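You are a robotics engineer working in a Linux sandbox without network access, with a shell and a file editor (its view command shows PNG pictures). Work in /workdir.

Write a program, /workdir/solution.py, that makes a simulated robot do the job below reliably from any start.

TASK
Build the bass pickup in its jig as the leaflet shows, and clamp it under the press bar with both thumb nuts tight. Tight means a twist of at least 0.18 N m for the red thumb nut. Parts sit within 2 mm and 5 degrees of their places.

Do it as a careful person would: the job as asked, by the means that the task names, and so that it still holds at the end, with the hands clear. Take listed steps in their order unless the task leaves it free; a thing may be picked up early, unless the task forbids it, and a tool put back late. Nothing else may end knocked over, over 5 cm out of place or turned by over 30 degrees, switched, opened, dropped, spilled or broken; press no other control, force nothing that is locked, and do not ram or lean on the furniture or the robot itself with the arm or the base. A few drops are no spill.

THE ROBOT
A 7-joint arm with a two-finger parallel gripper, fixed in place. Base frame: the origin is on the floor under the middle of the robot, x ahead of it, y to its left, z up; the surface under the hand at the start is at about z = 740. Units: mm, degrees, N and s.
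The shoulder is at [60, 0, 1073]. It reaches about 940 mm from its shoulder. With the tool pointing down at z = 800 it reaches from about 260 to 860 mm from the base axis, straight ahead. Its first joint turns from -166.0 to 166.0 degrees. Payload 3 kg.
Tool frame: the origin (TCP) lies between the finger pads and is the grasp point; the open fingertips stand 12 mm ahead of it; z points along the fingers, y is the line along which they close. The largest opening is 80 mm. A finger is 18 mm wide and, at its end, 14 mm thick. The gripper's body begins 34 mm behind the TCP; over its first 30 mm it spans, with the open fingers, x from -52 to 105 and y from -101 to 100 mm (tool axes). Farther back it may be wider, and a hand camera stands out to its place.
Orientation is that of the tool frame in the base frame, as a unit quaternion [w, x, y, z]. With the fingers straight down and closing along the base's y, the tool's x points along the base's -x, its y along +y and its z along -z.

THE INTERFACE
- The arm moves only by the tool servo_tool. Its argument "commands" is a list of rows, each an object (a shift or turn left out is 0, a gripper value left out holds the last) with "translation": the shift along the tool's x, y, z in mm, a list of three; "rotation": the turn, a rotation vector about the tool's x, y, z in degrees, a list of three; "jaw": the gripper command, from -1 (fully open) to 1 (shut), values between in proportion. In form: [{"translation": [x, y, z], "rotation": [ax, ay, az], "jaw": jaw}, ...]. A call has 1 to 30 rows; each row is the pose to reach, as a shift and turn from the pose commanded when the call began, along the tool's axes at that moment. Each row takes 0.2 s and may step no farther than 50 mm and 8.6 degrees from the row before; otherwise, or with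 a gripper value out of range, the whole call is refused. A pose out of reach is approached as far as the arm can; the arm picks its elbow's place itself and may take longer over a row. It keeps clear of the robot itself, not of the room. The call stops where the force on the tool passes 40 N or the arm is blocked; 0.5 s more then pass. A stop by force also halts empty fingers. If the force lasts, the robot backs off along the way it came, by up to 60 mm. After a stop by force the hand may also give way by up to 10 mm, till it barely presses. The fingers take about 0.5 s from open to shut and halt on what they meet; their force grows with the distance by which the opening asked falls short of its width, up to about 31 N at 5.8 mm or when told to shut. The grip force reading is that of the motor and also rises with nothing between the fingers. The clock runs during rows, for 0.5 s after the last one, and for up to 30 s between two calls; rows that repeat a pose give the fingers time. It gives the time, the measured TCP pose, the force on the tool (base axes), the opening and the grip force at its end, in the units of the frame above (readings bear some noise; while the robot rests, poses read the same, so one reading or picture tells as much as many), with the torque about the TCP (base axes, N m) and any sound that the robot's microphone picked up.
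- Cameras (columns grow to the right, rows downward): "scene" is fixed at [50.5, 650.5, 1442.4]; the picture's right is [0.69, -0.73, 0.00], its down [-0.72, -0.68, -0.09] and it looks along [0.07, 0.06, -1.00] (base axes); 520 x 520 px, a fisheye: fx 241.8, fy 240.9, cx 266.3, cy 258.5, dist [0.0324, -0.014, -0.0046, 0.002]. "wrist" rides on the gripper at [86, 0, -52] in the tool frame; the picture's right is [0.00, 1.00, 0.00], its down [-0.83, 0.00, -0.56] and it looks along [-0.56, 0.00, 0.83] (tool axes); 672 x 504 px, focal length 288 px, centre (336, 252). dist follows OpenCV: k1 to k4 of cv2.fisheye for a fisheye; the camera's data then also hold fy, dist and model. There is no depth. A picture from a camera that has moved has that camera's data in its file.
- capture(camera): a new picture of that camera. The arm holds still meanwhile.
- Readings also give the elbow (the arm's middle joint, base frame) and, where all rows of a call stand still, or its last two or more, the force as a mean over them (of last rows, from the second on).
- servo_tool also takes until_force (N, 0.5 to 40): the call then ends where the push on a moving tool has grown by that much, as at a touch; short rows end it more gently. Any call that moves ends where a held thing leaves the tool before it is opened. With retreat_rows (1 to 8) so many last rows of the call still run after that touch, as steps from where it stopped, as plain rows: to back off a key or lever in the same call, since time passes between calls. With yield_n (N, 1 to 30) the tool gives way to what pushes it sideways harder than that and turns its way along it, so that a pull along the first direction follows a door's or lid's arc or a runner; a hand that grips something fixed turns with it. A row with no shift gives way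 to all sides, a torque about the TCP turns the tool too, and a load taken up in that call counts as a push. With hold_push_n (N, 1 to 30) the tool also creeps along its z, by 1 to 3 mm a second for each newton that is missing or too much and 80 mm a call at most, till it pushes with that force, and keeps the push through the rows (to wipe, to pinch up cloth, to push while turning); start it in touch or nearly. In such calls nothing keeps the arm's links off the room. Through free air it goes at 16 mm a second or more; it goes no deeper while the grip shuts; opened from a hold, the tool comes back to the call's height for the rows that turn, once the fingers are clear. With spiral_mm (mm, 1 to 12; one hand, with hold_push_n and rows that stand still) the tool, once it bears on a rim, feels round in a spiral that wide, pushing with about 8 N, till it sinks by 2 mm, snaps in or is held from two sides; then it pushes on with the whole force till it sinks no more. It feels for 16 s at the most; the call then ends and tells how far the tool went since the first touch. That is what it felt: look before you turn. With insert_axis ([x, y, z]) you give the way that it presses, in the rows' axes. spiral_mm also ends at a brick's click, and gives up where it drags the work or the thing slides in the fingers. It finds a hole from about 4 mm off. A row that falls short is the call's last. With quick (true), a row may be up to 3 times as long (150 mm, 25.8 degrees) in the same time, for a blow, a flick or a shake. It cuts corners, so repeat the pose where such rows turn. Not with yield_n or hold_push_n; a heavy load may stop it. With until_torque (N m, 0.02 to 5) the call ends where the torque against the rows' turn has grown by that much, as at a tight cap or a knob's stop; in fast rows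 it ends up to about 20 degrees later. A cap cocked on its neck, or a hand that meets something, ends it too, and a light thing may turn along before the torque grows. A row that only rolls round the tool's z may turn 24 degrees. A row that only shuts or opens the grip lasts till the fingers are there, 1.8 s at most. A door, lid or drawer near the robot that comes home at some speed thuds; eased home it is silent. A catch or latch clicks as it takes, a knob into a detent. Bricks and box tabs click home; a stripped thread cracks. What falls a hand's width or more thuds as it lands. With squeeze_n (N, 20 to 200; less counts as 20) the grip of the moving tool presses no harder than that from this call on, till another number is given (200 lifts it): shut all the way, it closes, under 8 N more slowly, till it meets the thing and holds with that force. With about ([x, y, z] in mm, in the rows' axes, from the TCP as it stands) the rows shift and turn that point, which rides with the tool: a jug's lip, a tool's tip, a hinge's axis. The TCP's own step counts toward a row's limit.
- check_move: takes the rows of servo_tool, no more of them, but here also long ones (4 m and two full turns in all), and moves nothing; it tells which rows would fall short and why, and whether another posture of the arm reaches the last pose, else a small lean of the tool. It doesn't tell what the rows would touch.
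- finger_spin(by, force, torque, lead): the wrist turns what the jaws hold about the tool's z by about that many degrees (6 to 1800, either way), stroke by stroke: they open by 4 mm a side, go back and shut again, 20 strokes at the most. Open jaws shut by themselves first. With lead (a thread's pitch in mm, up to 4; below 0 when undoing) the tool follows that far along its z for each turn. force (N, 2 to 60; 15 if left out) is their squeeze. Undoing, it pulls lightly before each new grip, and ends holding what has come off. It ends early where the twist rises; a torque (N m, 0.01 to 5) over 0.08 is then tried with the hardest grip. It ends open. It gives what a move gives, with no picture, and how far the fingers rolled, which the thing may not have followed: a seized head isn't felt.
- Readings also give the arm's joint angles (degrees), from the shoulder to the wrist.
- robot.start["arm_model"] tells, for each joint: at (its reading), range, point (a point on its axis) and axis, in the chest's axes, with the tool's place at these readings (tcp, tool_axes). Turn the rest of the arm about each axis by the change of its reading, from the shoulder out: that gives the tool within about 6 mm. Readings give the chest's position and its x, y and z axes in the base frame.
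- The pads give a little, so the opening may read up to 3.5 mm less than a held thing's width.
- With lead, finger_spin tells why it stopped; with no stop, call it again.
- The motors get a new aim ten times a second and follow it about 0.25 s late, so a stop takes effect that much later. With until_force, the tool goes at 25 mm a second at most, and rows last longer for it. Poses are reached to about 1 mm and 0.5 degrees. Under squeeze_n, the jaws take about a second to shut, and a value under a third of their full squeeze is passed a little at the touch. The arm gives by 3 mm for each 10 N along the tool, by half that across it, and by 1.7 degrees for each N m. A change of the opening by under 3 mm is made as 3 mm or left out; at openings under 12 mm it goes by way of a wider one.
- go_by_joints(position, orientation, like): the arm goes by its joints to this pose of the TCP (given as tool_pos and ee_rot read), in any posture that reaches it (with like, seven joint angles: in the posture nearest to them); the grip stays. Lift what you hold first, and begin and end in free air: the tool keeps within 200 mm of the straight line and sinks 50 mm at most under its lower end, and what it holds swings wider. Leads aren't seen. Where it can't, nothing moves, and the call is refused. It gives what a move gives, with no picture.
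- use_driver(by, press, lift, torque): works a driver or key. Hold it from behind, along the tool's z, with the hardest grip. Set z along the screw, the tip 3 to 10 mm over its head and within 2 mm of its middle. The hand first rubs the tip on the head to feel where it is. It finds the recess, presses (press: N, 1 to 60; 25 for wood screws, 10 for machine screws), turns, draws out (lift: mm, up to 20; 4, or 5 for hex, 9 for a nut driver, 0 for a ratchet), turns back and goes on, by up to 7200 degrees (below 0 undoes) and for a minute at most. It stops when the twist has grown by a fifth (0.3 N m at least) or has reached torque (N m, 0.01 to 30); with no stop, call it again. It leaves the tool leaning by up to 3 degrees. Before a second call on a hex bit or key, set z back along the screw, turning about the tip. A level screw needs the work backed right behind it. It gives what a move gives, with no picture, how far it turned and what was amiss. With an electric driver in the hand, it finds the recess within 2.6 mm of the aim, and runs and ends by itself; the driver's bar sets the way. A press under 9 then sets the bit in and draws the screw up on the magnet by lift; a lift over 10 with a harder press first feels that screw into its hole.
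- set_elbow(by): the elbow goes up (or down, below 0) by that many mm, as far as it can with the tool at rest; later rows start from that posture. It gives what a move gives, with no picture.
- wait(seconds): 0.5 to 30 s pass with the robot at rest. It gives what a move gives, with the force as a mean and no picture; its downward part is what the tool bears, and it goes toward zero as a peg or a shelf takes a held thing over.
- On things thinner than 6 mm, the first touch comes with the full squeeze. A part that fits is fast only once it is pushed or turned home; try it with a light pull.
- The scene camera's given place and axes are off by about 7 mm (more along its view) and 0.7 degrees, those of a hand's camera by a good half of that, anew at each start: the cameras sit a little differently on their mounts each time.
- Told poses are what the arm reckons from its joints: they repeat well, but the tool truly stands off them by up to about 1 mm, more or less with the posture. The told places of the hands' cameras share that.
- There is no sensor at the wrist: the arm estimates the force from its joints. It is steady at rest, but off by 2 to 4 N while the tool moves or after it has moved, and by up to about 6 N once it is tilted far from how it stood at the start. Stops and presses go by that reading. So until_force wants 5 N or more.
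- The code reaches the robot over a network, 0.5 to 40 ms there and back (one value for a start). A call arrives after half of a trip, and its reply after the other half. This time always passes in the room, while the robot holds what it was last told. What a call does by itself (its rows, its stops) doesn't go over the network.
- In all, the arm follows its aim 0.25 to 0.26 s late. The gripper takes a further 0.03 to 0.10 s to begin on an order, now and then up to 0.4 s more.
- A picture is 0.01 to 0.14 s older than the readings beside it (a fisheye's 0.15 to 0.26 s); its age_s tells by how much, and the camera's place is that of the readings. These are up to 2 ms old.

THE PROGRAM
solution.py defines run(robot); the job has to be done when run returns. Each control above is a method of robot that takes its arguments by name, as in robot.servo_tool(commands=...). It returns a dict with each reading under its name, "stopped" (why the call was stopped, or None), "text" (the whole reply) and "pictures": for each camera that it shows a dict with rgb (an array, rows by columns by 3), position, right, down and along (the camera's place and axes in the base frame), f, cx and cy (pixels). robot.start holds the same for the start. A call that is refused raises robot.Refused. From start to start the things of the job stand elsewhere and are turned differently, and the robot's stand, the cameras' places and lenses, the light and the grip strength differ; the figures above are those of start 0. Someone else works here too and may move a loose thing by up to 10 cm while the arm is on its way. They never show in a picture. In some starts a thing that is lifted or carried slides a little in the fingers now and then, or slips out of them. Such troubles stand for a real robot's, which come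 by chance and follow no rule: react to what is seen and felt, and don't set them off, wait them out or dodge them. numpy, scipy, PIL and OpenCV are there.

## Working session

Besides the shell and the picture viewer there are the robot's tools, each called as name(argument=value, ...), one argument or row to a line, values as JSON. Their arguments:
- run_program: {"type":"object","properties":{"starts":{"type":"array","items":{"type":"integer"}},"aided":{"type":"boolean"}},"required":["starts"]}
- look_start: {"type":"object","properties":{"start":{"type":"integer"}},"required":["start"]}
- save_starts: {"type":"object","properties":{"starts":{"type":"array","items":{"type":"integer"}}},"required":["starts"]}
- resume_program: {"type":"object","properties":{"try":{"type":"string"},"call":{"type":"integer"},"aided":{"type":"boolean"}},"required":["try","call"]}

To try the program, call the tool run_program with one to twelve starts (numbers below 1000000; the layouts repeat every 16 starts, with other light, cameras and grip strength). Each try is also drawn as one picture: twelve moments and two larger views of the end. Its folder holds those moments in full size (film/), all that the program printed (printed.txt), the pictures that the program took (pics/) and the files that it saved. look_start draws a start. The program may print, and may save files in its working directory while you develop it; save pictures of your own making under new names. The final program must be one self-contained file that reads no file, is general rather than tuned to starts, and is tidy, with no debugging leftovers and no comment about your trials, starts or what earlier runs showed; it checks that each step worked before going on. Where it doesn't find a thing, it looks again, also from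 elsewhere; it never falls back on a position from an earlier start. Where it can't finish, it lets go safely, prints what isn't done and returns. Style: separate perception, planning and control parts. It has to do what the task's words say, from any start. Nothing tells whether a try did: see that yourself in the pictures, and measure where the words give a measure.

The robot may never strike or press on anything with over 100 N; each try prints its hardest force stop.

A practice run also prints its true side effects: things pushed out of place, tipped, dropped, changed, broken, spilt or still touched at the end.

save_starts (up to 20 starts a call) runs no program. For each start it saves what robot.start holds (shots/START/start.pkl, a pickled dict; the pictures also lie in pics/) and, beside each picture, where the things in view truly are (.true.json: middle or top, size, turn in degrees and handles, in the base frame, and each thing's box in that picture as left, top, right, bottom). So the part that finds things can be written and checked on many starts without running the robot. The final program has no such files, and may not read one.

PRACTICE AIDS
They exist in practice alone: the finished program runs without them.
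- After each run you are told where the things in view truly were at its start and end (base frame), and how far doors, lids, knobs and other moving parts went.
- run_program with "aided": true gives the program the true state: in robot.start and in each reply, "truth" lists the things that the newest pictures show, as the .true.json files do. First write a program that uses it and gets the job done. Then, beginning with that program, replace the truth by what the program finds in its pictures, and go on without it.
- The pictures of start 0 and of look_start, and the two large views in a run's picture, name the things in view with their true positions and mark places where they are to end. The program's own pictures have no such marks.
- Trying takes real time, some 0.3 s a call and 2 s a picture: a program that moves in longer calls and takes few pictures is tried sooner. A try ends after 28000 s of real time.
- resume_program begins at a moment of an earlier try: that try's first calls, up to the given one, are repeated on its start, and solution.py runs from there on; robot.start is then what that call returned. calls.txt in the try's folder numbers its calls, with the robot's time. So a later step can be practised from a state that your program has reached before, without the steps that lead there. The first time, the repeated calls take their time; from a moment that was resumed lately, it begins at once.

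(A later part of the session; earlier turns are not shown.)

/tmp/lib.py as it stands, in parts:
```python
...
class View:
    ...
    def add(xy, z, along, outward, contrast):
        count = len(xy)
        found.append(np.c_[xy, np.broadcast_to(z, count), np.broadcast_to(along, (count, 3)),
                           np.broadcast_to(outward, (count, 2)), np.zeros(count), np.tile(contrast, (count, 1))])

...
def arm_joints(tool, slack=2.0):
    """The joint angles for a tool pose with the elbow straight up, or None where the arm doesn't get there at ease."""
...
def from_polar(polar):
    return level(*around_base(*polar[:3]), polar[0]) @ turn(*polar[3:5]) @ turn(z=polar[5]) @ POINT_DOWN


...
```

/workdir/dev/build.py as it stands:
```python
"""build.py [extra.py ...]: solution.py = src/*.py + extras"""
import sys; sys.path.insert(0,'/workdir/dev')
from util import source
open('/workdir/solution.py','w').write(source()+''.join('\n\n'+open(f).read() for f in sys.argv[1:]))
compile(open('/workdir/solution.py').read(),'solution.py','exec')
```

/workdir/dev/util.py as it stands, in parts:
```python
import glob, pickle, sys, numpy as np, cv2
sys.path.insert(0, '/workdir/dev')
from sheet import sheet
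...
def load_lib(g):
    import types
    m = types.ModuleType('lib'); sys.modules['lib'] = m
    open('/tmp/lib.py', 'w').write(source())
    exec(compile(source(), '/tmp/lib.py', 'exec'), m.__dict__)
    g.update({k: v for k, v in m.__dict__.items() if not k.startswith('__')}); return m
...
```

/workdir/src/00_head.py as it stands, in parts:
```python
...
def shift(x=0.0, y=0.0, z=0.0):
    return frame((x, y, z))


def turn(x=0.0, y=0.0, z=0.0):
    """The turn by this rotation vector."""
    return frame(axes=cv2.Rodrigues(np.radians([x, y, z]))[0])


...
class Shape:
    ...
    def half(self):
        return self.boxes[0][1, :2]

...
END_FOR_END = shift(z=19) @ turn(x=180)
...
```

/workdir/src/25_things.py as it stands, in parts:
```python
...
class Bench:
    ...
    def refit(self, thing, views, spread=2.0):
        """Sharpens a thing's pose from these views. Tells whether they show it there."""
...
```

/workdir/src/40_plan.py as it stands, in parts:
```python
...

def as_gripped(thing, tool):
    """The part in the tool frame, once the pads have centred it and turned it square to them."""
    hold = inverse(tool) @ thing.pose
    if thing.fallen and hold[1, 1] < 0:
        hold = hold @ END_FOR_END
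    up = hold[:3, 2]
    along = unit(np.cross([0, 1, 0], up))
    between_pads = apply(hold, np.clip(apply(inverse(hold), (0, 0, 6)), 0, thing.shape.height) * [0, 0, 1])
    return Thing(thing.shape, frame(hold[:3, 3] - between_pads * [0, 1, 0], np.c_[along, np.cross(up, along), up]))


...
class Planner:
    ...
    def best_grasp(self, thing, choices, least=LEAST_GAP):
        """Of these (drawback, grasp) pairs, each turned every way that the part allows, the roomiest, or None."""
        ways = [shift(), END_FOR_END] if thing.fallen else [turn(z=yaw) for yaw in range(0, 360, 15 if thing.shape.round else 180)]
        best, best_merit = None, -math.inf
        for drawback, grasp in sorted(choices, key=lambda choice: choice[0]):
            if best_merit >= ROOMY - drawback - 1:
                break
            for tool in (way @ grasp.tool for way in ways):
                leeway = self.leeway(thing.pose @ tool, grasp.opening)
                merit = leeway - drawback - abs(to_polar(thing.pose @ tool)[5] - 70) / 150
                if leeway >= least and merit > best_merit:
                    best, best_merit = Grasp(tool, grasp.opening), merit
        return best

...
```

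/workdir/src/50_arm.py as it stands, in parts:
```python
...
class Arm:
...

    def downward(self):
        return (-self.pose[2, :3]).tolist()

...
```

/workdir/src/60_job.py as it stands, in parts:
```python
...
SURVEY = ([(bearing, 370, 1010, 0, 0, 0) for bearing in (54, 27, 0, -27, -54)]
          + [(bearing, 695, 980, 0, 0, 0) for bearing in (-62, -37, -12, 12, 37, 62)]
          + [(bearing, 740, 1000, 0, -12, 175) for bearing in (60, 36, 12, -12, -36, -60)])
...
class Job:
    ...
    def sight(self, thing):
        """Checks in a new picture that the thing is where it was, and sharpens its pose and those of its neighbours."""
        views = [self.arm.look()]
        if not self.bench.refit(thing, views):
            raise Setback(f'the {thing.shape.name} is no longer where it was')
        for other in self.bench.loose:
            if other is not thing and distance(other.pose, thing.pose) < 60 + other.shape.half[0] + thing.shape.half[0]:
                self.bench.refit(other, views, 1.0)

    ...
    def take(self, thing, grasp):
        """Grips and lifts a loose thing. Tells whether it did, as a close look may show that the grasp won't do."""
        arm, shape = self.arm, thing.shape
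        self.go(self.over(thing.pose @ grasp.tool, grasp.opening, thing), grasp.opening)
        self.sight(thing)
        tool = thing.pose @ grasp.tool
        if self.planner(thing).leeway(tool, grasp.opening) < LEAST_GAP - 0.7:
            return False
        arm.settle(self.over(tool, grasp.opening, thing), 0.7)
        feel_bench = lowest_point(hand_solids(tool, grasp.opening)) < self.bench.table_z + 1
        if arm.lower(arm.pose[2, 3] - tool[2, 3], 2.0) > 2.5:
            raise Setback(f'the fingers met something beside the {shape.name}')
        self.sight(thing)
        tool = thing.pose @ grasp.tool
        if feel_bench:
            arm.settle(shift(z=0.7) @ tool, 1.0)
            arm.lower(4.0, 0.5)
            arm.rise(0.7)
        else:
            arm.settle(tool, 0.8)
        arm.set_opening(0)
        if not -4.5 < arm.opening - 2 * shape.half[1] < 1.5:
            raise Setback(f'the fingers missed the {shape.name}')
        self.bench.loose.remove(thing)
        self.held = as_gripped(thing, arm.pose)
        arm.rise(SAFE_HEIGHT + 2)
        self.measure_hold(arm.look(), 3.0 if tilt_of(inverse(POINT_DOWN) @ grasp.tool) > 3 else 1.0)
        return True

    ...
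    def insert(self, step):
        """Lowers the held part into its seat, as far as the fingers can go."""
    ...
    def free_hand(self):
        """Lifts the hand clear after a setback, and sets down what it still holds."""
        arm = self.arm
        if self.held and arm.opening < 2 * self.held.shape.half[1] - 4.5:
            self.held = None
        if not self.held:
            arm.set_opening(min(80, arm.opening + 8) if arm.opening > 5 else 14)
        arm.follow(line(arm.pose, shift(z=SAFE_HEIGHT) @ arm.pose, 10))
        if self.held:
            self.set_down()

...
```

```bash
cd /workdir; cat src/10_fit.py src/20_find.py
```

```text
# ======================================================================================================================
# Perception
# ======================================================================================================================

CAMERA_MOUNT = frame((86.0, 0.0, -52.5), np.array([[0, 1, 0], [-0.8272, 0, -0.5619], [-0.5619, 0, 0.8272]]).T)
MOUNT_SPREAD = np.array([4, 4, 7, 0.6, 0.6, 0.6])
PROFILE_STEP = 0.5                # pixels between the samples across an edge


class Camera:
    """The wrist camera's place on the tool. All views share it, so a better estimate serves older views too."""

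    def __init__(self):
        self.mount = CAMERA_MOUNT.copy()


class View:
    """A wrist picture with the state of the hand that took it."""

    def __init__(self, picture, tool, opening, camera):
        self.image = np.asarray(picture['rgb'], np.float32)
        self.focal = picture['f']
        self.centre = np.array([picture['cx'], picture['cy']]) - 0.5
        self.tool, self.opening, self.camera = tool, opening, camera

    @property
    def eye(self):
        return self.tool @ self.camera.mount

    def project(self, points):
        local = apply(inverse(self.eye), points)
        return local[..., :2] / np.maximum(local[..., 2:], 1e-3) * self.focal + self.centre

    def on_plane(self, pixels, z):
        """Where the rays through these pixels reach the height z."""
        pixels = np.asarray(pixels, float)
        rays = np.concatenate([(pixels - self.centre) / self.focal, np.ones_like(pixels[..., :1])], -1)
        rays = rays @ self.eye[:3, :3].T
        return self.eye[:3, 3] + rays * (z - self.eye[2, 3]) / np.minimum(rays[..., 2:], -1e-3)

    def sample(self, pixels, image=None, smooth=cv2.INTER_LINEAR):
        grid = np.asarray(pixels, np.float32)
        image = self.image if image is None else image
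        if grid.ndim == 2:
            return self.sample(grid[None], image, smooth)[0]
        return cv2.remap(image, grid[..., 0], grid[..., 1], smooth, borderMode=cv2.BORDER_REPLICATE)

    def shows(self, points, solids=(), margin=0.6):
        """Which points lie inside the picture, hidden neither by the hand nor by the given solids."""
        pixels = self.project(points)
        seen = np.all((pixels > 4) & (pixels < np.array(self.image.shape[1::-1]) - 5), axis=-1)
        hand = [(self.tool, part) for part in finger_boxes(self.opening) + HAND_BOXES[:1]]
        for pose, (low, high) in hand + list(solids):
            to_box = inverse(pose)
            start = apply(to_box, self.eye[:3, 3])
            rays = apply(to_box, points) - start + 1e-9
            a, b = (low - margin - start) / rays, (high + margin - start) / rays
            enter, leave = np.minimum(a, b).max(-1), np.maximum(a, b).min(-1)
            seen &= (enter > leave) | (enter > 1) | (leave < 0)
        return seen


def visible_edges(shape, eye, focal):
    """Edge points of a shape seen from eye (in the shape's frame): places, directions, outward sides, contrasts."""
    found = []

    def add(xy, z, along, outward, contrast):
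        count = len(xy)
        found.append(np.c_[xy, np.broadcast_to(z, count), np.broadcast_to(along, (count, 3)),
                           np.broadcast_to(outward, (count, 2)), np.zeros(count), np.tile(contrast, (count, 1))])

    for wall in shape.walls:
        if len(wall.xy):
            along = np.c_[-wall.outward[:, 1], wall.outward[:, 0], np.zeros(len(wall.xy))]
            ahead = ((eye[:2] - wall.xy) * wall.outward).sum(1)
            facing = ahead > 0
            wide = ahead * (wall.z1 - wall.z0) * focal / (eye @ eye) > 2.5
            for z, face_seen in ((wall.z1, eye[2] > wall.z1), (wall.z0, eye[2] < wall.z0))[wall.capped:]:
                if wall.z0 == wall.z1:
                    add(wall.xy, z, along, wall.outward, wall.contrast)
                    break
                outline = facing != face_seen
                add(wall.xy[outline], z, along[outline], wall.outward[outline], wall.contrast)
                if face_seen and wall.crease:
                    add(wall.xy[wide], z, along[wide], wall.outward[wide], UNKNOWN)
        if wall.circle:
            middle, radius = np.array(wall.circle[:2]), wall.circle[2]
            away = np.linalg.norm(eye[:2] - middle)
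            count = min(10, int((wall.z1 - wall.z0) * away * focal / (eye @ eye) / 2))
            if away > radius and count:
                heights = wall.z0 + (wall.z1 - wall.z0) * (np.arange(count) + 0.5) / count
                bearing = math.degrees(math.atan2(*(eye[:2] - middle)[::-1]))
                for side in SIDES:
                    outward = heading(bearing + side * math.degrees(math.acos(radius / away)))[:2]
                    add(np.tile(middle + radius * outward, (count, 1)), heights, (0, 0, 1), outward, wall.contrast)
    return np.hsplit(np.vstack(found), 4)


class Edges:
    """The edge points of a thing in one view, and how strong an edge the picture has near each of them."""

    def __init__(self, view, shape, pose, solids):
        self.view = view
        points, along, outward, contrast = visible_edges(shape, apply(inverse(pose), view.eye[:3, 3]), view.focal)
        seen = view.shows(apply(pose, points), solids)
        self.share = seen.mean()
        self.points, self.contrast = points[seen], contrast[seen]
        self.pixels = self.at(pose)
        self.along = unit(self.at(pose, 0.1 * along[seen]) - self.pixels)
        across = self.along[:, ::-1] * [1, -1]
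        facing_out = ((self.at(pose, 0.1 * outward[seen]) - self.pixels) * across).sum(1) > 0
        self.across = np.where(facing_out[:, None], across, -across)
        self.slope = np.stack([self.offsets(nudged(pose, 0.01 * axis)) / 0.01 for axis in np.eye(6)], 1)
        self.scale = view.focal / distance(view.eye, pose)

    def at(self, pose, beside=0.0):
        return self.view.project(apply(pose, self.points + beside))

    def offsets(self, pose):
        """How far each point moves across its edge, in pixels, when the thing is at that pose."""
        return ((self.at(pose) - self.pixels) * self.across).sum(1)

    def strengths(self, reach):
        """The edge strength for each point at offsets from -reach to reach samples."""
        steps = np.arange(-reach - 4, reach + 5) * PROFILE_STEP
        line = self.pixels[:, None] + steps[:, None] * self.across[:, None]
        profile = sum(self.view.sample(line + side * self.along[:, None], smooth=cv2.INTER_CUBIC) for side in (-1, 0, 1))
        fall = -ndimage.gaussian_filter1d(profile / 3, 1.3, axis=1, order=1)[:, 4:-4] / PROFILE_STEP
        signed = np.maximum((fall * self.contrast[:, None]).sum(2), 0)
        return np.where(self.contrast.any(1)[:, None], signed, np.linalg.norm(fall, axis=2) / math.sqrt(3))


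def saturated(strength):
    """Edge strength mapped to 0..1, so that a faint clear edge counts nearly as much as a glaring one."""
    return strength ** 2 / (strength ** 2 + 4.0 ** 2)


def nearest_peaks(strength, expected, width):
    """For each profile, the offset (pixels) and strength of its most likely edge near the expected offset."""
    offsets = (np.arange(strength.shape[1]) - strength.shape[1] // 2) * PROFILE_STEP
    left, middle, right = strength[:, :-2], strength[:, 1:-1], strength[:, 2:]
    peaks = np.where((middle >= left) & (middle > right), middle, 0)
    best = np.argmax(np.sqrt(peaks) * np.exp(-0.5 * ((offsets[1:-1] - expected[:, None]) / width) ** 2), axis=1)
    rows = np.arange(len(best))
    a, b, c = left[rows, best], middle[rows, best], right[rows, best]
    fraction = np.clip(0.5 * (a - c) / np.minimum(a - 2 * b + c, -1e-6), -0.5, 0.5)
    return offsets[best + 1] + fraction * PROFILE_STEP, peaks[rows, best]


def search_step(edges, spread):
    """The step, within about three spreads, that lays the most points on edges: an annealed random search."""
    slope = np.vstack([e.slope for e in edges]) * spread / PROFILE_STEP
    typical = np.linalg.norm(slope, axis=1)
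    reach = int(min(3 * typical.max(), 160)) + 6
    strength = saturated(np.vstack([e.strengths(reach) for e in edges]))
    strength -= 0.5 * ndimage.uniform_filter1d(strength, 15, axis=1)
    rows = np.arange(len(slope))
    random = np.random.default_rng(0)
    best = np.zeros((1, 6))
    for size in (1.2, 0.4, 0.15, 0.06):
        tries = np.vstack([best, best[random.integers(len(best), size=1500)] + size * random.normal(size=(1500, 6))])
        blurred = ndimage.gaussian_filter1d(strength, 0.5 + 0.12 * size * np.median(typical), axis=1)
        columns = np.clip(np.rint(tries @ slope.T).astype(int) + reach, 0, 2 * reach)
        score = blurred[rows, columns].mean(1) - 0.002 * (tries ** 2).sum(1)
        best = tries[np.argsort(-score)[:30]]
    return best[0] * spread


@dataclass
class Fit:
    pose: np.ndarray
    quality: float = 0.0          # the share of the visible edge points that lie on an edge of the picture
    share: float = 0.0            # the share of the edge points that are visible
    matches: list = field(default_factory=list)


def fit_pose(shape, guess, views, spread, solids=(), search=True):
    """Fits a shape to the edges in the views. spread tells how far the guess may be off along its six axes."""
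    spread = np.maximum(np.array(spread, float), 1e-3)
    pose, fit = guess, Fit(guess)
    for width in ((None,) if search else ()) + (1.6, 1.1):
        edges = [e for e in (Edges(view, shape, pose, solids) for view in views) if len(e.points) >= 8]
        if not edges:
            return Fit(guess)
        if width is None:
            pose = nudged(pose, search_step(edges, spread))
            continue
        slope = np.vstack([e.slope for e in edges])
        strength = np.vstack([e.strengths(9) for e in edges])
        rough = np.concatenate([np.full(len(e.points), shape.roughness * e.scale) for e in edges])
        drift, step = step_between(guess, pose), np.zeros(6)
        for _ in range(4):
            offset, peak = nearest_peaks(strength, slope @ step, width + rough[:, None])
            tolerance = 0.4 * width + rough
            weight = saturated(peak) / (1 + ((offset - slope @ step) / tolerance) ** 2) ** 2 / (0.8 + rough) ** 2
            step = np.linalg.solve(slope.T * weight @ slope + np.diag(spread ** -2),
                                   slope.T @ (weight * offset) - drift / spread ** 2)
        pose = nudged(pose, step)
        agree = saturated(peak) * (np.abs(offset - slope @ step) < 0.7 + 1.5 * rough)
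        cuts = np.cumsum([len(e.points) for e in edges])[:-1]
        fit = Fit(pose, float(agree.mean()), max(e.share for e in edges),
                  list(zip(edges, np.split(offset, cuts), np.split(weight, cuts))))
    return fit


MAP_PITCH = 2                     # mm between the cells of an edge map
CLEAR_ROWS = 325                  # the fingers hide nothing above this row of a picture
SIGHT = 480.0                     # farther from the camera, small things are too coarse to tell


def edge_map(views, area, z, contrast):
    """The edges at height z within area (two corners), from all views together.

    Each cell holds the direction of the change toward contrast, and the doubled direction of any change. Edges at
    other heights fall on different cells in different views, and so fade.
    """
    low, high = np.floor(area[0]), np.floor(area[1])
    size = (high - low).astype(int) // MAP_PITCH * MAP_PITCH
    total = np.zeros((size[1], size[0], 5), np.float32)
    for view in views:
        first = np.clip(view.eye[:2, 3] - SIGHT - low, 0, size).astype(int)
        last = np.clip(view.eye[:2, 3] + SIGHT - low, 0, size).astype(int)
        if np.any(last - first < 8):
            continue
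        x, y = np.meshgrid(*(np.arange(a, b, dtype=np.float32) for a, b in zip(first, last)))
        to_eye = (inverse(view.eye) @ shift(*low, z)).astype(np.float32)
        right, down, depth = (row[0] * x + row[1] * y + row[3] for row in to_eye[:3])
        away = np.sqrt(right ** 2 + down ** 2 + depth ** 2)
        u, v = (a / np.maximum(depth, 1) * view.focal + float(c) for a, c in zip((right, down), view.centre))
        weight = (u > 3) & (u < view.image.shape[1] - 4) & (v > 3) & (v < CLEAR_ROWS) & (away < SIGHT)
        weight = weight * np.minimum(250 / away, 1.3) ** 4
        top = np.log(cv2.GaussianBlur(view.sample(np.dstack([u, v])), (0, 0), 0.8) + 25)
        gx, gy = cv2.Sobel(top, -1, 1, 0, scale=1 / 8), cv2.Sobel(top, -1, 0, 1, scale=1 / 8)
        sx, sy = gx @ np.float32(contrast), gy @ np.float32(contrast)
        xx, yy, xy = (gx * gx) @ np.ones(3, np.float32), (gy * gy) @ np.ones(3, np.float32), (gx * gy) @ np.ones(3, np.float32)
        signed, doubled = weight / np.sqrt(sx * sx + sy * sy + 0.06 ** 2), weight / (xx + yy + 0.05 ** 2)
        total[first[1]:last[1], first[0]:last[0]] += np.dstack([sx * signed, sy * signed, (xx - yy) * doubled, 2 * xy * doubled, weight])
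    return cv2.resize(total[..., :4] / (total[..., 4:] + 0.03), tuple(size // MAP_PITCH), interpolation=cv2.INTER_AREA), low


def top_pattern(walls, yaw, half):
    """What the upper borders of the walls look like in an edge map."""
    pattern = np.zeros((2 * half + 1, 2 * half + 1, 4), np.float32)
    axes = turn(z=yaw)[:2, :2]
    for wall in walls:
        spots, (nx, ny) = wall.xy @ axes.T / MAP_PITCH + half, axes @ wall.outward.T
        zero = np.zeros_like(nx)
        values = np.c_[-nx, -ny, zero, zero] if any(wall.contrast) else np.c_[zero, zero, nx * nx - ny * ny, 2 * nx * ny]
        for corner in itertools.product((0, 1), repeat=2):
            cells = np.floor(spots).astype(int) + corner
            np.add.at(pattern, (cells[:, 1], cells[:, 0]), values * np.prod(1 - np.abs(spots - cells), axis=1)[:, None])
    return pattern / sum(len(wall.xy) for wall in walls)


def likely_poses(shape, views, area, foot_z, count, contrast=BRIGHTER, yaws=(0, 180)):
    """The level poses in the area at which the shape's top matches the views best."""
    walls = [wall for wall in shape.walls if len(wall.xy) and not wall.capped]
    radius = max(np.linalg.norm(wall.xy, axis=1).max() for wall in walls)
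    half = int(radius / MAP_PITCH) + 2
    top_z = foot_z + np.average([wall.z1 for wall in walls], weights=[len(wall.xy) for wall in walls])
    edges, low = edge_map(views, area + np.array([[-1], [1]]) * half * MAP_PITCH, top_z, contrast)
    best, best_yaw = -1.0, 0.0
    for yaw in np.arange(*yaws, 360 if shape.round else math.degrees(4 / radius)):
        score = cv2.matchTemplate(edges, top_pattern(walls, yaw, half), cv2.TM_CCORR)
        best, best_yaw = np.maximum(best, score), np.where(score > best, yaw, best_yaw)
    rows, columns = np.nonzero((best == ndimage.maximum_filter(best, 7)) & (best > 0.08))
    order = np.argsort(-best[rows, columns])[:count]
    return [(float(best[r, c]), level(*(low + (np.array([c, r]) + half + 0.25) * MAP_PITCH), foot_z, best_yaw[r, c]))
            for r, c in zip(rows[order], columns[order])]


def best_views(views, shape, pose, count, solids=()):
    """The nearest views that show a good part of this thing's top."""
    spots = apply(pose, corners(slab(*0.7 * shape.half, shape.height, shape.height)))
    showing = [view for view in views if distance(view.eye, pose) < SIGHT and view.shows(spots, solids).mean() >= 0.5]
    return sorted(showing, key=lambda view: distance(view.eye, pose))[:count]


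def square(point, half):
    return np.array([point[:2] - half, point[:2] + half])


def fit_jig(view, near=None):
    """The jig as one view shows it, told by its blue fence, or None."""
    area = square(view.on_plane((view.centre[0], CLEAR_ROWS / 2), TABLE_Z), 280) if near is None else square(near[:3, 3], 30)
    for score, pose in likely_poses(JIG, [view], area, TABLE_Z + JIG_HEIGHT, 1, contrast=(-0.7, 0, 0.7)):
        fit = fit_pose(JIG, pose, [view], (2, 2, 6, 0.5, 0.5, 2), Thing(JIG, pose).solids()[2:])
        if score > 0.25 and fit.quality > 0.75 and fit.share > 0.6:
            return fit
    return None


def calibrate(camera, views, jig):
    """Finds the camera's true place on the tool from views of the jig from several sides. Gives the jig's pose."""
    fits = [fit_jig(view, jig) for view in views]
    jig = level(*jig[:2, 3], TABLE_Z + JIG_HEIGHT, yaw_of(jig))
    for _ in range(2):
        fits = [fit for fit in fits if fit and fit.quality > 0.75]
        if len(fits) < 4:
            return None
        start, mount = jig, camera.mount

        def misfit(steps):
            camera.mount = nudged(mount, steps[6:])
            pose = nudged(start, steps[:6])
            seen = []
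            for fit in fits:
                edges, offset, weight = fit.matches[0]
                found = edges.pixels + offset[:, None] * edges.across
                moved = edges.at(facing_like(pose, fit.pose))
                seen.append(0.15 * np.sqrt(weight) * ((moved - found) * edges.across).sum(1))
            expected = np.r_[pose[2, :2] / 0.001, (pose[2, 3] - TABLE_Z - JIG_HEIGHT) / 0.8,
                             step_between(CAMERA_MOUNT, camera.mount) / MOUNT_SPREAD]
            return np.concatenate(seen + [expected])

        steps = np.zeros(12)
        for _ in range(4):
            now = misfit(steps)
            slope = np.stack([(misfit(steps + 0.01 * axis) - now) / 0.01 for axis in np.eye(12)], 1)
            steps -= np.linalg.lstsq(slope, now, rcond=None)[0]
        misfit(steps)
        jig = nudged(start, steps[:6])
        fits = [fit_pose(JIG, jig, [view], (1, 1, 1, 0.3, 0.3, 0.4), Thing(JIG, jig).solids()[2:]) for view in views]
    return level(*jig[:3, 3], yaw_of(jig))


def find_leaflet(views, jig, table_z):
    """The leaflet that leans back behind the jig, told by its long white lower edge, or None."""
    facing = facing_like(jig, turn(z=bearing_of(jig) - 90))
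    yaws = yaw_of(facing) + np.array([-25, 25])
    for score, foot in likely_poses(LEAFLET_FOOT, views, square(apply(facing, (0, 170, 0)), 190), table_z + 4, 1, yaws=yaws):
        if score > 0.2:
            pose, near = foot @ LEAFLET_SLOPE, best_views(views, LEAFLET_FOOT, foot, 6)
            pose = fit_pose(LEAFLET, pose, near, (1, 2, 2, 0.5, 0.3, 0.6)).pose
            along = np.arange(-420.0, 421.0, 4.0)
            margin = apply(pose, [(x, 6, 0) for x in along])
            white = sum(view.shows(margin) * np.sign(view.sample(view.project(margin)).min(1) - 135) for view in views)
            middle = along[np.argmax(ndimage.uniform_filter1d(np.tanh(white / 2), 105, mode='constant'))]
            return Thing(LEAFLET, fit_pose(LEAFLET, pose @ shift(middle), near, (4, 1, 1, 0.5, 0.3, 0.4)).pose)
    return None


def colours(shape, pose, view, solids=()):
    """Colours on a thing's top and on the table round it, or None where too little of them shows."""
    (half_x, half_y), rim = shape.half, shape.walls[0]
    grid = np.array(list(itertools.product(np.linspace(-0.8, 0.8, 15), np.linspace(-0.7, 0.7, 7)))) * [half_x, half_y]
    if shape.round:
        grid = grid[np.linalg.norm(grid, axis=1) < 0.75 * half_x]
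    for wall in shape.walls[1:]:
        if wall.z0 == wall.z1 and any(wall.contrast):
            grid = grid[np.ptp(wall.xy[:, 0]) / 2 + 1.5 < np.linalg.norm(grid - wall.xy.mean(0), axis=1)]
    top = apply(pose, np.c_[grid, np.full(len(grid), rim.z1)])
    ring = np.array([heading(angle) for angle in range(0, 360, 8)])
    ring = apply(pose, ring / np.abs(ring).max(1, keepdims=True) * [half_x + 9, half_y + 9, 0])
    top, ring = top[view.shows(top, solids)], ring[view.shows(ring, list(solids) + Thing(shape, pose).solids(), 1.5)]
    if len(top) < 0.4 * len(grid) or len(ring) < 10:
        return None
    return view.sample(view.project(top)), view.sample(view.project(ring))
```

```bash
cd /workdir; ls runs | tail -30; ls runs/018_* | head -30; cat dev/dbg.py; cat dev/lg.sh; cat dev/sim.py
```

```text
013_start18
013_start19
013_start20
014_start17
015_start21
015_start22
015_start23
015_start24
015_start25
015_start26
015_start27
015_start28
015_start29
015_start30
015_start31
015_start32
016_start26
017_start26
018_start33
018_start34
018_start35
018_start36
018_start37
018_start38
018_start39
018_start41
018_start44
018_start45
018_start46
018_start61
runs/018_start33:
calls.txt
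film
film.png
log.txt
pics
printed.txt
solution.py
v_000.pkl
v_001.pkl
v_002.pkl
v_003.pkl
v_004.pkl
v_005.pkl
v_006.pkl
v_007.pkl
v_008.pkl
v_009.pkl
v_010.pkl
v_011.pkl
v_012.pkl
v_013.pkl
v_014.pkl
v_015.pkl
v_016.pkl
v_017.pkl
v_018.pkl
v_019.pkl
v_020.pkl
v_021.pkl
import pickle, re, time, traceback
np.set_printoptions(precision=1, suppress=True, linewidth=220)
_log = open('log.txt', 'w'); _n = [0]; _depth = [0]; _calls = [0]
def log(*a): print(' ' * _depth[0], *a, file=_log, flush=True)
def _short(x):
    if isinstance(x, Thing): return f'{x.shape.name}@{x.pose[:3, 3]}/y{yaw_of(x.pose):.0f}/t{tilt_of(x.pose):.0f}'
    if isinstance(x, Shape): return x.name
    if isinstance(x, Step): return x.shape.name
    if isinstance(x, Grasp): return f'G{x.tool[:3, 3]} y{yaw_of(x.tool @ POINT_DOWN):.0f} t{tilt_of(x.tool @ POINT_DOWN):.0f} o{x.opening:.0f}'
    if isinstance(x, np.ndarray) and x.shape == (4, 4): return str(x[:3, 3])
    if isinstance(x, (float, np.floating)): return f'{x:.2f}' if abs(x) < 1 else f'{x:.1f}'
    if isinstance(x, (list, tuple)): return f'[{len(x)}]'
    if isinstance(x, View): return 'view'
    return str(x)[:30]
def _wrap(cls, name):
    f = getattr(cls, name)
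    def g(self, *a, **k):
        log(f'{name}({", ".join(map(_short, a))}) #{_calls[0]}'); _depth[0] += 1
        try:
            r = f(self, *a, **k)
            if r is not None and not isinstance(r, list): log('->', _short(r))
            return r
        except Exception as e:
            if not hasattr(e, 'told'): e.told = 1; log('!!', repr(e))
            raise
        finally: _depth[0] -= 1
    setattr(cls, name, g)
for _m in 'take_stock look_around search_bench take set_down drag insert seen_in_place screw_on recover fit tighten withdraw find_astray'.split():
    if hasattr(Job, _m): _wrap(Job, _m)
for _m in 'lower feel_for_hole slide spin'.split(): _wrap(Arm, _m)
_settle = Arm.settle
def settle(self, goal, *a, **k):
    before = self.pose; _settle(self, goal, *a, **k)
    if traceback.extract_stack(limit=2)[0].name == 'line_up': log('lined', step_between(goal, before)[[0, 1, 5]], step_between(goal, self.pose)[[0, 1, 3, 4, 5]]); self.lined = goal
Arm.settle = settle
_lower = Arm.lower
def lower(self, *a, **k):
    r = _lower(self, *a, **k)
    if traceback.extract_stack(limit=2)[0].name == 'insert': log('aside', step_between(self.lined, self.pose)[[0, 1, 3, 4, 5]])
    return r
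Arm.lower = lower
_look = Arm.look
def look(self):
    v = _look(self); _calls[0] += 1; v.n = _n[0]; _n[0] += 1
    pickle.dump(dict(png=cv2.imencode('.png', v.image.astype(np.uint8))[1], f=v.focal, cx=v.centre[0] + .5, cy=v.centre[1] + .5, tool=v.tool, opening=v.opening, mount=v.camera.mount), open(f'v_{v.n:03d}.pkl', 'wb'))
    return v
Arm.look = look
_read = Arm.read
def read(self, reply):
    _read(self, reply); _calls[0] += 1 if hasattr(self, 'began') else 0; self.began = 1
    extra = [l for l in self.text.split('\n') if ': [' not in l and not l.startswith(('time_s', 'grip_width', 'gripper_force', 'chest'))]
    if extra or self.stopped: log('   *', f"t{reply['time_s']:.0f}", self.pose[:3, 3], 'F', self.force, 'o', self.opening, str(extra)[:260])
Arm.read = read
_fit = fit_pose
def fit_pose(shape, guess, views, spread, solids=(), search=True):
    r = _fit(shape, guess, views, spread, solids, search)
    who = traceback.extract_stack(limit=2)[0].name
    if who in ('look_at_seat', 'look_at_jig') or (who == 'fit_hold' and (spread[1] < 0.45 or r.quality > 0.6)) or (who == 'refit' and spread[0] > 1.5):
        log(f'fit {who} v{getattr(views[0], "n", -1)} {shape.name} q{r.quality:.2f} s{r.share:.2f}', step_between(guess, r.pose))
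    return r
_update = Bench.update
def update(self, views, area):
    before = list(self.loose); _update(self, views, area)
    same = lambda t, ts: any(u.shape is t.shape and distance(u.pose, t.pose) < 4 for u in ts)
    log('update', [v.n for v in views][::max(1, len(views) - 1)], 'new:', [_short(t) for t in self.loose if not same(t, before)], 'gone:', [_short(t) for t in before if not same(t, self.loose)])
Bench.update = update
_elbow = Arm.raise_elbow
def raise_elbow(self):
    j, p = self.joints, self.pose; _elbow(self)
    if j is not self.joints: log('elbow', j, self.joints, step_between(p, self.pose)[:3])
Arm.raise_elbow = raise_elbow
_run = run
def run(robot):
    t = time.time()
    try: _run(robot)
    except Exception: log(traceback.format_exc()); raise
    finally: print('real time %.0f s, %d calls, %d pictures' % (time.time() - t, _calls[0], _n[0]))
#!/bin/bash
# lg.sh run [from] [to]
sed -e "s/, 'stops so far[^']*'//; s/'stops so far[^']*'\(, \)\?//" runs/$1*/log.txt | grep -v "\[\]$\|look_at_jig\|elbow\|far as the arm can: row 1'\]" | sed -e 's/(the readings are from after the stop); the commanded pose is now the measured one//; s/^ *//; s/the force on the tool changed by as much as was asked; the commanded pose now lies on the row.s line, as far along as the tool got/touch/; s/stopped: the twist at the wrist rose to the torque asked for/twist/' | awk '/^->/{printf " %s", $0; next}{printf "\n%s", $0}' | cut -c1-${W:-170} | sed -n "${2:-1},${3:-2000}p"
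"""Offline run of the fetch logic (things teleport). sim.py real|shuffled first last"""
import sys,time; sys.path.insert(0,'dev')
from util import *; m=load_lib(globals()); import inv; from top import top
np.set_printoptions(precision=0,suppress=True,linewidth=200)
S=dict(inv.S,leaflet=LEAFLET)
REAL={}
for run in sorted(glob.glob('runs/*/bench.pkl')): REAL[int(run.split('start')[1].split('/')[0])%16]=[Thing(S[n],p) for n,p in pickle.load(open(run,'rb'))]
def bench_of(ts):
    b=Bench(ts[0].pose,[t for t in ts if t.shape is LEAFLET][0]); b.loose=[t for t in ts if t.shape not in (JIG,LEAFLET)]; return b
POOL={s:[] for s in PARTS}
for ts in REAL.values():
    j=bench_of(ts).jig.pose
    for t in ts:
        if t.shape in PARTS: POOL[t.shape].append(apply(inverse(j),t.pose[:3,3])[:2])
def layout(kind,n):
    r=np.random.default_rng(n); ts=[Thing(t.shape,t.pose.copy()) for t in REAL[n%16]]
    if kind=='real':
        for t in ts:
            if t.shape is LEAFLET: t.pose=shift(*r.normal(0,1.2,2))@t.pose
            elif t.shape is not JIG and tilt_of(t.pose)<3: t.pose=shift(*r.normal(0,0.7,2))@t.pose
        return bench_of(ts)
    b=bench_of([t for t in ts if t.shape not in PARTS]); leaf=b.fixed[1].pose; foot=level(*leaf[:3,3],yaw_of(leaf))
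    for shape in (BAR,PLATE,COVER,COIL,COIL,NUT,NUT)+(MAGNET,)*8:
        while True:
            xy=POOL[shape][r.integers(len(POOL[shape]))]+r.normal(0,25,2); p=level(*apply(b.jig.pose,(*xy,0))[:2],b.table_z,r.uniform(0,360)); t=Thing(shape,p)
            if kind=='fallen' and shape is MAGNET and r.random()<0.3: t.pose=p@ON_ITS_SIDE
            if 320<radius_of(p)<870 and Room(t.solids()).clearance(Room(solids_of(b.things())+[(foot,box((-212,212),(0,300),(-10,30)))]))>15: break
        b.loose.append(t)
    return b
def play(b):
    outline=b.outline(); msg=[]; tz=b.table_z
    for step in STEPS:
        shape=step.shape; over=b.jig.pose@shift(z=50)@grip(shape,5).tool; at=over
        for _ in range(12):
            t0=time.time(); mv=next_move(b,shape); dt=time.time()-t0
            if mv is None: return False,msg+[f'STUCK {shape.name} r{radius_of(b.lying_about(shape)[0].pose):.0f} {dt:.0f}s']
            th=mv.thing; tag=th.shape.name[:4]+('*' if th.shape is not shape else '')+('_' if th.fallen else '')
            if mv.poses:
                if Planner(b.things(),tz).route(at,shift(z=20)@mv.poses[0],50) is None: return False,msg+['NOROUTE drag '+tag]
                th.pose=level(*(th.pose+mv.poses[-1]-mv.poses[0])[:2,3],tz,yaw_of(th.pose)); at=shift(z=27)@mv.poses[-1]
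                msg.append(f'drag {tag} {len(mv.poses)*8} {dt:.0f}s'); continue
            tool=th.pose@mv.grasp.tool
            if Planner(b.things(),tz).route(at,shift(z=27)@tool,mv.grasp.opening) is None: return False,msg+['NOROUTE to '+tag]
            b.loose.remove(th); held=as_gripped(th,tool); P=Planner(b.things(),tz); at=shift(z=29)@tool
            if th.shape is shape and fit_for_fitting(held):
                if P.route(at,over,2*shape.half[1],held.solids()) is None: return False,msg+['NOROUTE back '+tag]
                break
            spot=P.free_place(held,at,outline,[] if th.shape is shape else b.lying_about(shape))
            if spot is None: return False,msg+['NOPLACE '+tag]
            rel,rest=release_poses(held); goal=shift(z=8)@spot@rel@inverse(held.pose)
            if P.route(at,goal,2*th.shape.half[1],held.solids()) is None: return False,msg+['NOROUTE place '+tag]
            b.loose.append(Thing(th.shape,level(*spot[:2,3],tz,yaw_of(spot))@rest)); at=shift(z=20)@goal; msg.append(f'move {tag}')
        else: return False,msg+['LOOP '+shape.name]
    return True,msg
if __name__=='__main__':
    for n in (range(int(sys.argv[2]),int(sys.argv[3])) if len(sys.argv)==4 else map(int,sys.argv[2].split(','))):
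        b=layout(sys.argv[1],n); t0=time.time(); ok,msg=play(b); print(n,n%16,'ok ' if ok else 'BAD',f'{time.time()-t0:.0f}s','; '.join(msg),flush=True)
        if not ok: pickle.dump([(t.shape.name,t.pose) for t in b.things()],open(f'/tmp/bad_{sys.argv[1]}{n}.pkl','wb'))
```

```bash
cd /workdir; cat > /tmp/e7.py <<'EOF'
import sys; sys.path.insert(0,'/workdir/dev'); from ed import *
P='/workdir/src/40_plan.py'; J='/workdir/src/60_job.py'
sub(P,'''        ways = [shift(), END_FOR_END] if thing.fallen else [turn(z=yaw) for yaw in range(0, 360, 15 if thing.shape.round else 180)]
''','')
sub(P,'for tool in (way @ grasp.tool for way in ways):','for tool in alike(thing, grasp.tool):')
sub(P,'''def as_gripped(thing, tool):''','''def alike(thing, tool):
    """The tool poses, in the part's frame, that grip it in the same way as this one."""
    if thing.fallen:
        return [tool, END_FOR_END @ tool]
    if thing.shape.round:
        return [turn(z=yaw) @ tool for yaw in range(0, 360, 15)]
    return [tool, tool @ turn(z=180)]


def as_gripped(thing, tool):''')
sub(J,'''        if not -4.5 < arm.opening - 2 * shape.half[1] < 1.5:
''','''        if not arm.holds(shape):
''')
sub(J,'''        if self.held and arm.opening < 2 * self.held.shape.half[1] - 4.5:
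''','''        if self.held and not arm.holds(self.held.shape):
''')
sub('/workdir/src/50_arm.py','''    def downward(self):''','''    def holds(self, shape):
        """Whether the shut fingers stand as far apart as such a part is wide. The pads give a little."""
        return -6 < self.opening - 2 * shape.half[1] < 1.5

    def downward(self):''')
sub(J,'''        if not self.bench.refit(thing, views):
''','''        if not self.bench.refit(thing, views):
            self.bench.loose.remove(thing)
''')
EOF
python3 /tmp/e7.py; python3 dev/build.py dev/dbg.py; export OMP_NUM_THREADS=1; (timeout 500 python3 dev/sim.py real 12,28,44,2,9,14,30 > /tmp/s1.txt 2>&1 &) ; cat dev/util.py; grep -h "the fingers\|o [0-9]" runs/018_start33/log.txt | head -3; cat > /tmp/t.py <<'EOF'
import sys; sys.path.insert(0,'dev')
from util import *; m=load_lib(globals())
for b0 in (20,45,70):
    print([ (arm_joints(from_polar(np.add(p,(b0,0,0,0,0,0)))) is not None) for p in SURVEY])
EOF
python3 /tmp/t.py; sleep 100; cat /tmp/s1.txt
```

```text
import glob, pickle, sys, numpy as np, cv2
sys.path.insert(0, '/workdir/dev')
from sheet import sheet
def source(names=None):
    return ''.join(open(f).read() for f in sorted(glob.glob('/workdir/src/*.py')) if names is None or any(n in f for n in names))
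def load_lib(g):
    import types
    m = types.ModuleType('lib'); sys.modules['lib'] = m
    open('/tmp/lib.py', 'w').write(source())
    exec(compile(source(), '/tmp/lib.py', 'exec'), m.__dict__)
    g.update({k: v for k, v in m.__dict__.items() if not k.startswith('__')}); return m
def draw(view, things, scale=3, margin=25, solids=(), gamma=0.8, full=False, text=None):
    import lib
    pts = [lib.Edges(view, s, p, solids).pixels for s, p in things]
    allp = np.vstack(pts) if pts else np.zeros((0, 2))
    if full or not len(allp): lo, hi = np.array([0, 0]), np.array([672, 504])
    else: lo = np.maximum(allp.min(0) - margin, 0).astype(int); hi = np.minimum(allp.max(0) + margin, [672, 504]).astype(int)
    im = cv2.resize((255 * (view.image[lo[1]:hi[1], lo[0]:hi[0]].clip(0, 255) / 255) ** gamma).astype(np.uint8), None, fx=scale, fy=scale, interpolation=cv2.INTER_CUBIC)
    for k, uv in enumerate(pts):
        for a in (uv - lo + 0.5) * scale - 0.5: cv2.circle(im, (int(a[0] * 16), int(a[1] * 16)), int(8 + 5 * scale), [(0, 255, 0), (255, 0, 255), (0, 255, 255)][k % 3], -1, cv2.LINE_AA, 4)
    if text: cv2.putText(im, text, (3, 14), 0, 0.5, (255, 255, 0), 1, cv2.LINE_AA)
    return im
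def load_view(path, camera=None):
    import lib
    d = pickle.load(open(path, 'rb'))
    if 'png' in d: d['rgb'] = cv2.imdecode(d['png'], 1)
    if camera is None:
        camera = lib.Camera(); camera.mount = d['mount']
    return lib.View(d, d['tool'], d['opening'], camera)
     * t8 [ 191.2  377.8 1021.1] F [ 1.5 -1.2 -0.2] o 80.1 ['out of reach, approached as far as the arm can: row 1']
     * t15 [ 395.2 -218.8 1021.7] F [ 0.2 -0.5 -0.6] o 80.1 ['out of reach, approached as far as the arm can: row 1']
     * t27 [420.4 530.1 981.7] F [ 0.4 -1.9 -1. ] o 80.1 ['out of reach, approached as far as the arm can: row 1']
[True, True, True, True, True, True, True, True, True, True, True, True, True, True, True, True, True]
[True, True, True, True, True, True, True, True, True, True, True, True, True, True, True, True, True]
[True, True, True, True, True, True, True, True, True, True, True, True, True, True, True, True, True]
12 12 ok  3s move base; move coil; move coil; drag pres 104 1s
28 12 ok  2s move base; move coil; move coil; drag pres 104 0s
44 12 ok  2s move base; move coil; move coil; drag pres 104 1s
2 2 ok  3s move base; move coil; move cove; move pres
9 9 ok  4s move base; move coil; drag cove 120 1s
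14 14 ok  3s move base; move magn; move magn; move cove; move thum
30 14 ok  3s move base; move magn; move cove; move thumTraceback (most recent call last):
  File "/tmp/e7.py", line 3, in <module>
    sub(P,'''        ways = [shift(), END_FOR_END] if thing.fallen else [turn(z=yaw) for yaw in range(0, 360, 15 if thing.shape.round else 180)]
    ~~~^^^^^^^^^^^^^^^^^^^^^^^^^^^^^^^^^^^^^^^^^^^^^^^^^^^^^^^^^^^^^^^^^^^^^^^^^^^^^^^^^^^^^^^^^^^^^^^^^^^^^^^^^^^^^^^^^^^^^^^^^^^^^^^^^^^^^^^^^
    ''','')
    ^^^^^^^
  File "/workdir/dev/ed.py", line 2, in sub
    path = '/workdir/' + path; s = open(path).read(); assert s.count(old) == 1, (path, old, s.count(old)); open(path, 'w').write(s.replace(old, new))
                                   ~~~~^^^^^^
FileNotFoundError: [Errno 2] No such file or directory: '/workdir//workdir/src/40_plan.py'
```

```bash
cd /workdir; sed -i "s#'/workdir/src#'src#g" /tmp/e7.py; python3 /tmp/e7.py; python3 dev/build.py dev/dbg.py; export OMP_NUM_THREADS=1; timeout 500 python3 dev/sim.py real 0 32; grep -h "out of reach" runs/018_start33/log.txt | wc -l; ./dev/lg.sh 018_start44 | grep -n -i -B3 -A12 "!!" | cut -c1-200 | head -90
```

```text
0 0 ok  3s drag base 88 0s; move magn
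1 1 ok  2s move pres
2 2 ok  3s move base; move coil; move cove; move pres
3 3 ok  2s move coil; move magn; move cove
4 4 ok  4s drag coil 16 1s; move coil; move magn; move cove
5 5 ok  3s move magn; move thum
6 6 ok  3s move coil; move magn; move cove
7 7 ok  4s move coil; move magn; move magn; drag pres 48 1s
8 8 ok  3s move coil
9 9 ok  4s move base; move coil; drag cove 120 2s
10 10 ok  3s move coil; move magn
11 11 ok  3s drag base 64 1s
12 12 ok  3s move base; move coil; move coil; drag pres 104 1s
13 13 ok  2s move coil; move cove
14 14 ok  4s move base; move magn; move magn; move cove; move thum
15 15 ok  2s 
16 0 ok  4s drag base 88 1s; move magn
17 1 ok  2s move pres
18 2 ok  3s move base; move coil; move cove; move pres
19 3 ok  2s move coil; move magn; move cove
20 4 ok  4s drag coil 16 1s; move coil; move magn; move cove
21 5 ok  3s move magn; move thum
22 6 ok  3s move coil; move magn; move cove
23 7 ok  4s move coil; move magn; move magn; drag pres 48 1s
24 8 ok  3s move coil
25 9 ok  4s move base; move coil; drag cove 120 2s
26 10 ok  3s move coil; move magn
27 11 ok  3s drag base 64 0s
28 12 ok  2s move base; move coil; move coil; drag pres 104 0s
29 13 ok  17s drag coil 16 15s; move coil; move cove
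30 14 ok  3s move base; move magn; move cove; move thum
31 15 ok  2s 
7
30-lower(25.4, 2.0) #87 -> -0.23
31-fit refit v35 coil q0.88 s0.95 [ 0.2 -0.1  0.1  0.  -0.   0.1]
32-* t162 [554.2 196.6 782. ] F [-1.1 -0.7  1.2] o 0.0 ['stopped in row 4: the held thing left the tool; the commanded pose is now the measured one']
33:!! Setback('a move fell short (stopped in row 4: the held thing left the tool; the commanded pose is now the measured one)')
34-recover() #91
35-look_around([554.2 196.6 782. ]) #93
36-fit(coil) #101
37-take(coil@[549.6 215.5 739.3]/y105/t0, G[-20.9   0.   13.5] y0 t0 o36) #102
38-fit refit v40 coil q0.86 s1.00 [ 0.3  0.1  0.1  0.  -0.  -0.3]
39-lower(25.8, 2.0) #106 -> -0.57
40-fit refit v41 coil q0.86 s0.95 [-0.   0.   0.1  0.  -0.   0.2]
41-fit fit_hold v42 coil q0.91 s0.93 [ 0.3  0.1  0.1 -0.1 -0.2 -0.2] -> True
42-set_down() #113
43-lower(11.0) #114
44-* t200 [522.1 189.4 754. ] F [-0.8 -1.2  2.1] o 21.4 ["stopped in row 12: touch"] -> 3.6
45-take(coil@[540.  200.  739.4]/y30/t0, G[-0.  0. 21.] y0 t0 o36) #118
--
173-fit fit_hold v88 magnet q0.60 s0.58 [-0.2  0.  -0.  -0.1 -0.  -0. ] -> True
174-insert(magnet) #273
175-* t394 [486.7  -2.8 837.6] F [-1.6 -1.3  1.1] o 0.0 ['stopped in row 6: the held thing left the tool; the commanded pose is now the measured one']
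176:!! Setback('a move fell short (stopped in row 6: the held thing left the tool; the commanded pose is now the measured one)')
177-recover() #274
178-look_around([486.7  -2.8 837.6]) #276
179-fit(magnet) #284
180-take(magnet@[450.8 -27.1 744.2]/y135/t90, G[-10.7   0.   17.2] y0 t41 o24) #285
181-lower(25.9, 2.0) #290 -> 0.29
182-lower(4.0, 0.50) #292
183-* t426 [466.  -19.6 754.6] F [-2.6 -0.3  2.8] o 23.4 ["stopped in row 6: touch"] -> 3.4
184-fit fit_hold v95 magnet q0.51 s0.55 [-2.4  0.  -1.3  0.2 -5.1  0. ] -> True
185-set_down() #297
186-lower(11.0) #298
187-* t437 [460.5 -25.9 759.9] F [ 0.3 -0.8  1.8] o 8.3 ["stopped in row 11: touch"] -> 2.8
188-take(magnet@[460.  -20.  739.4]/y90/t0, G[-0.  0. 23.] y-30 t0 o24) #301
```

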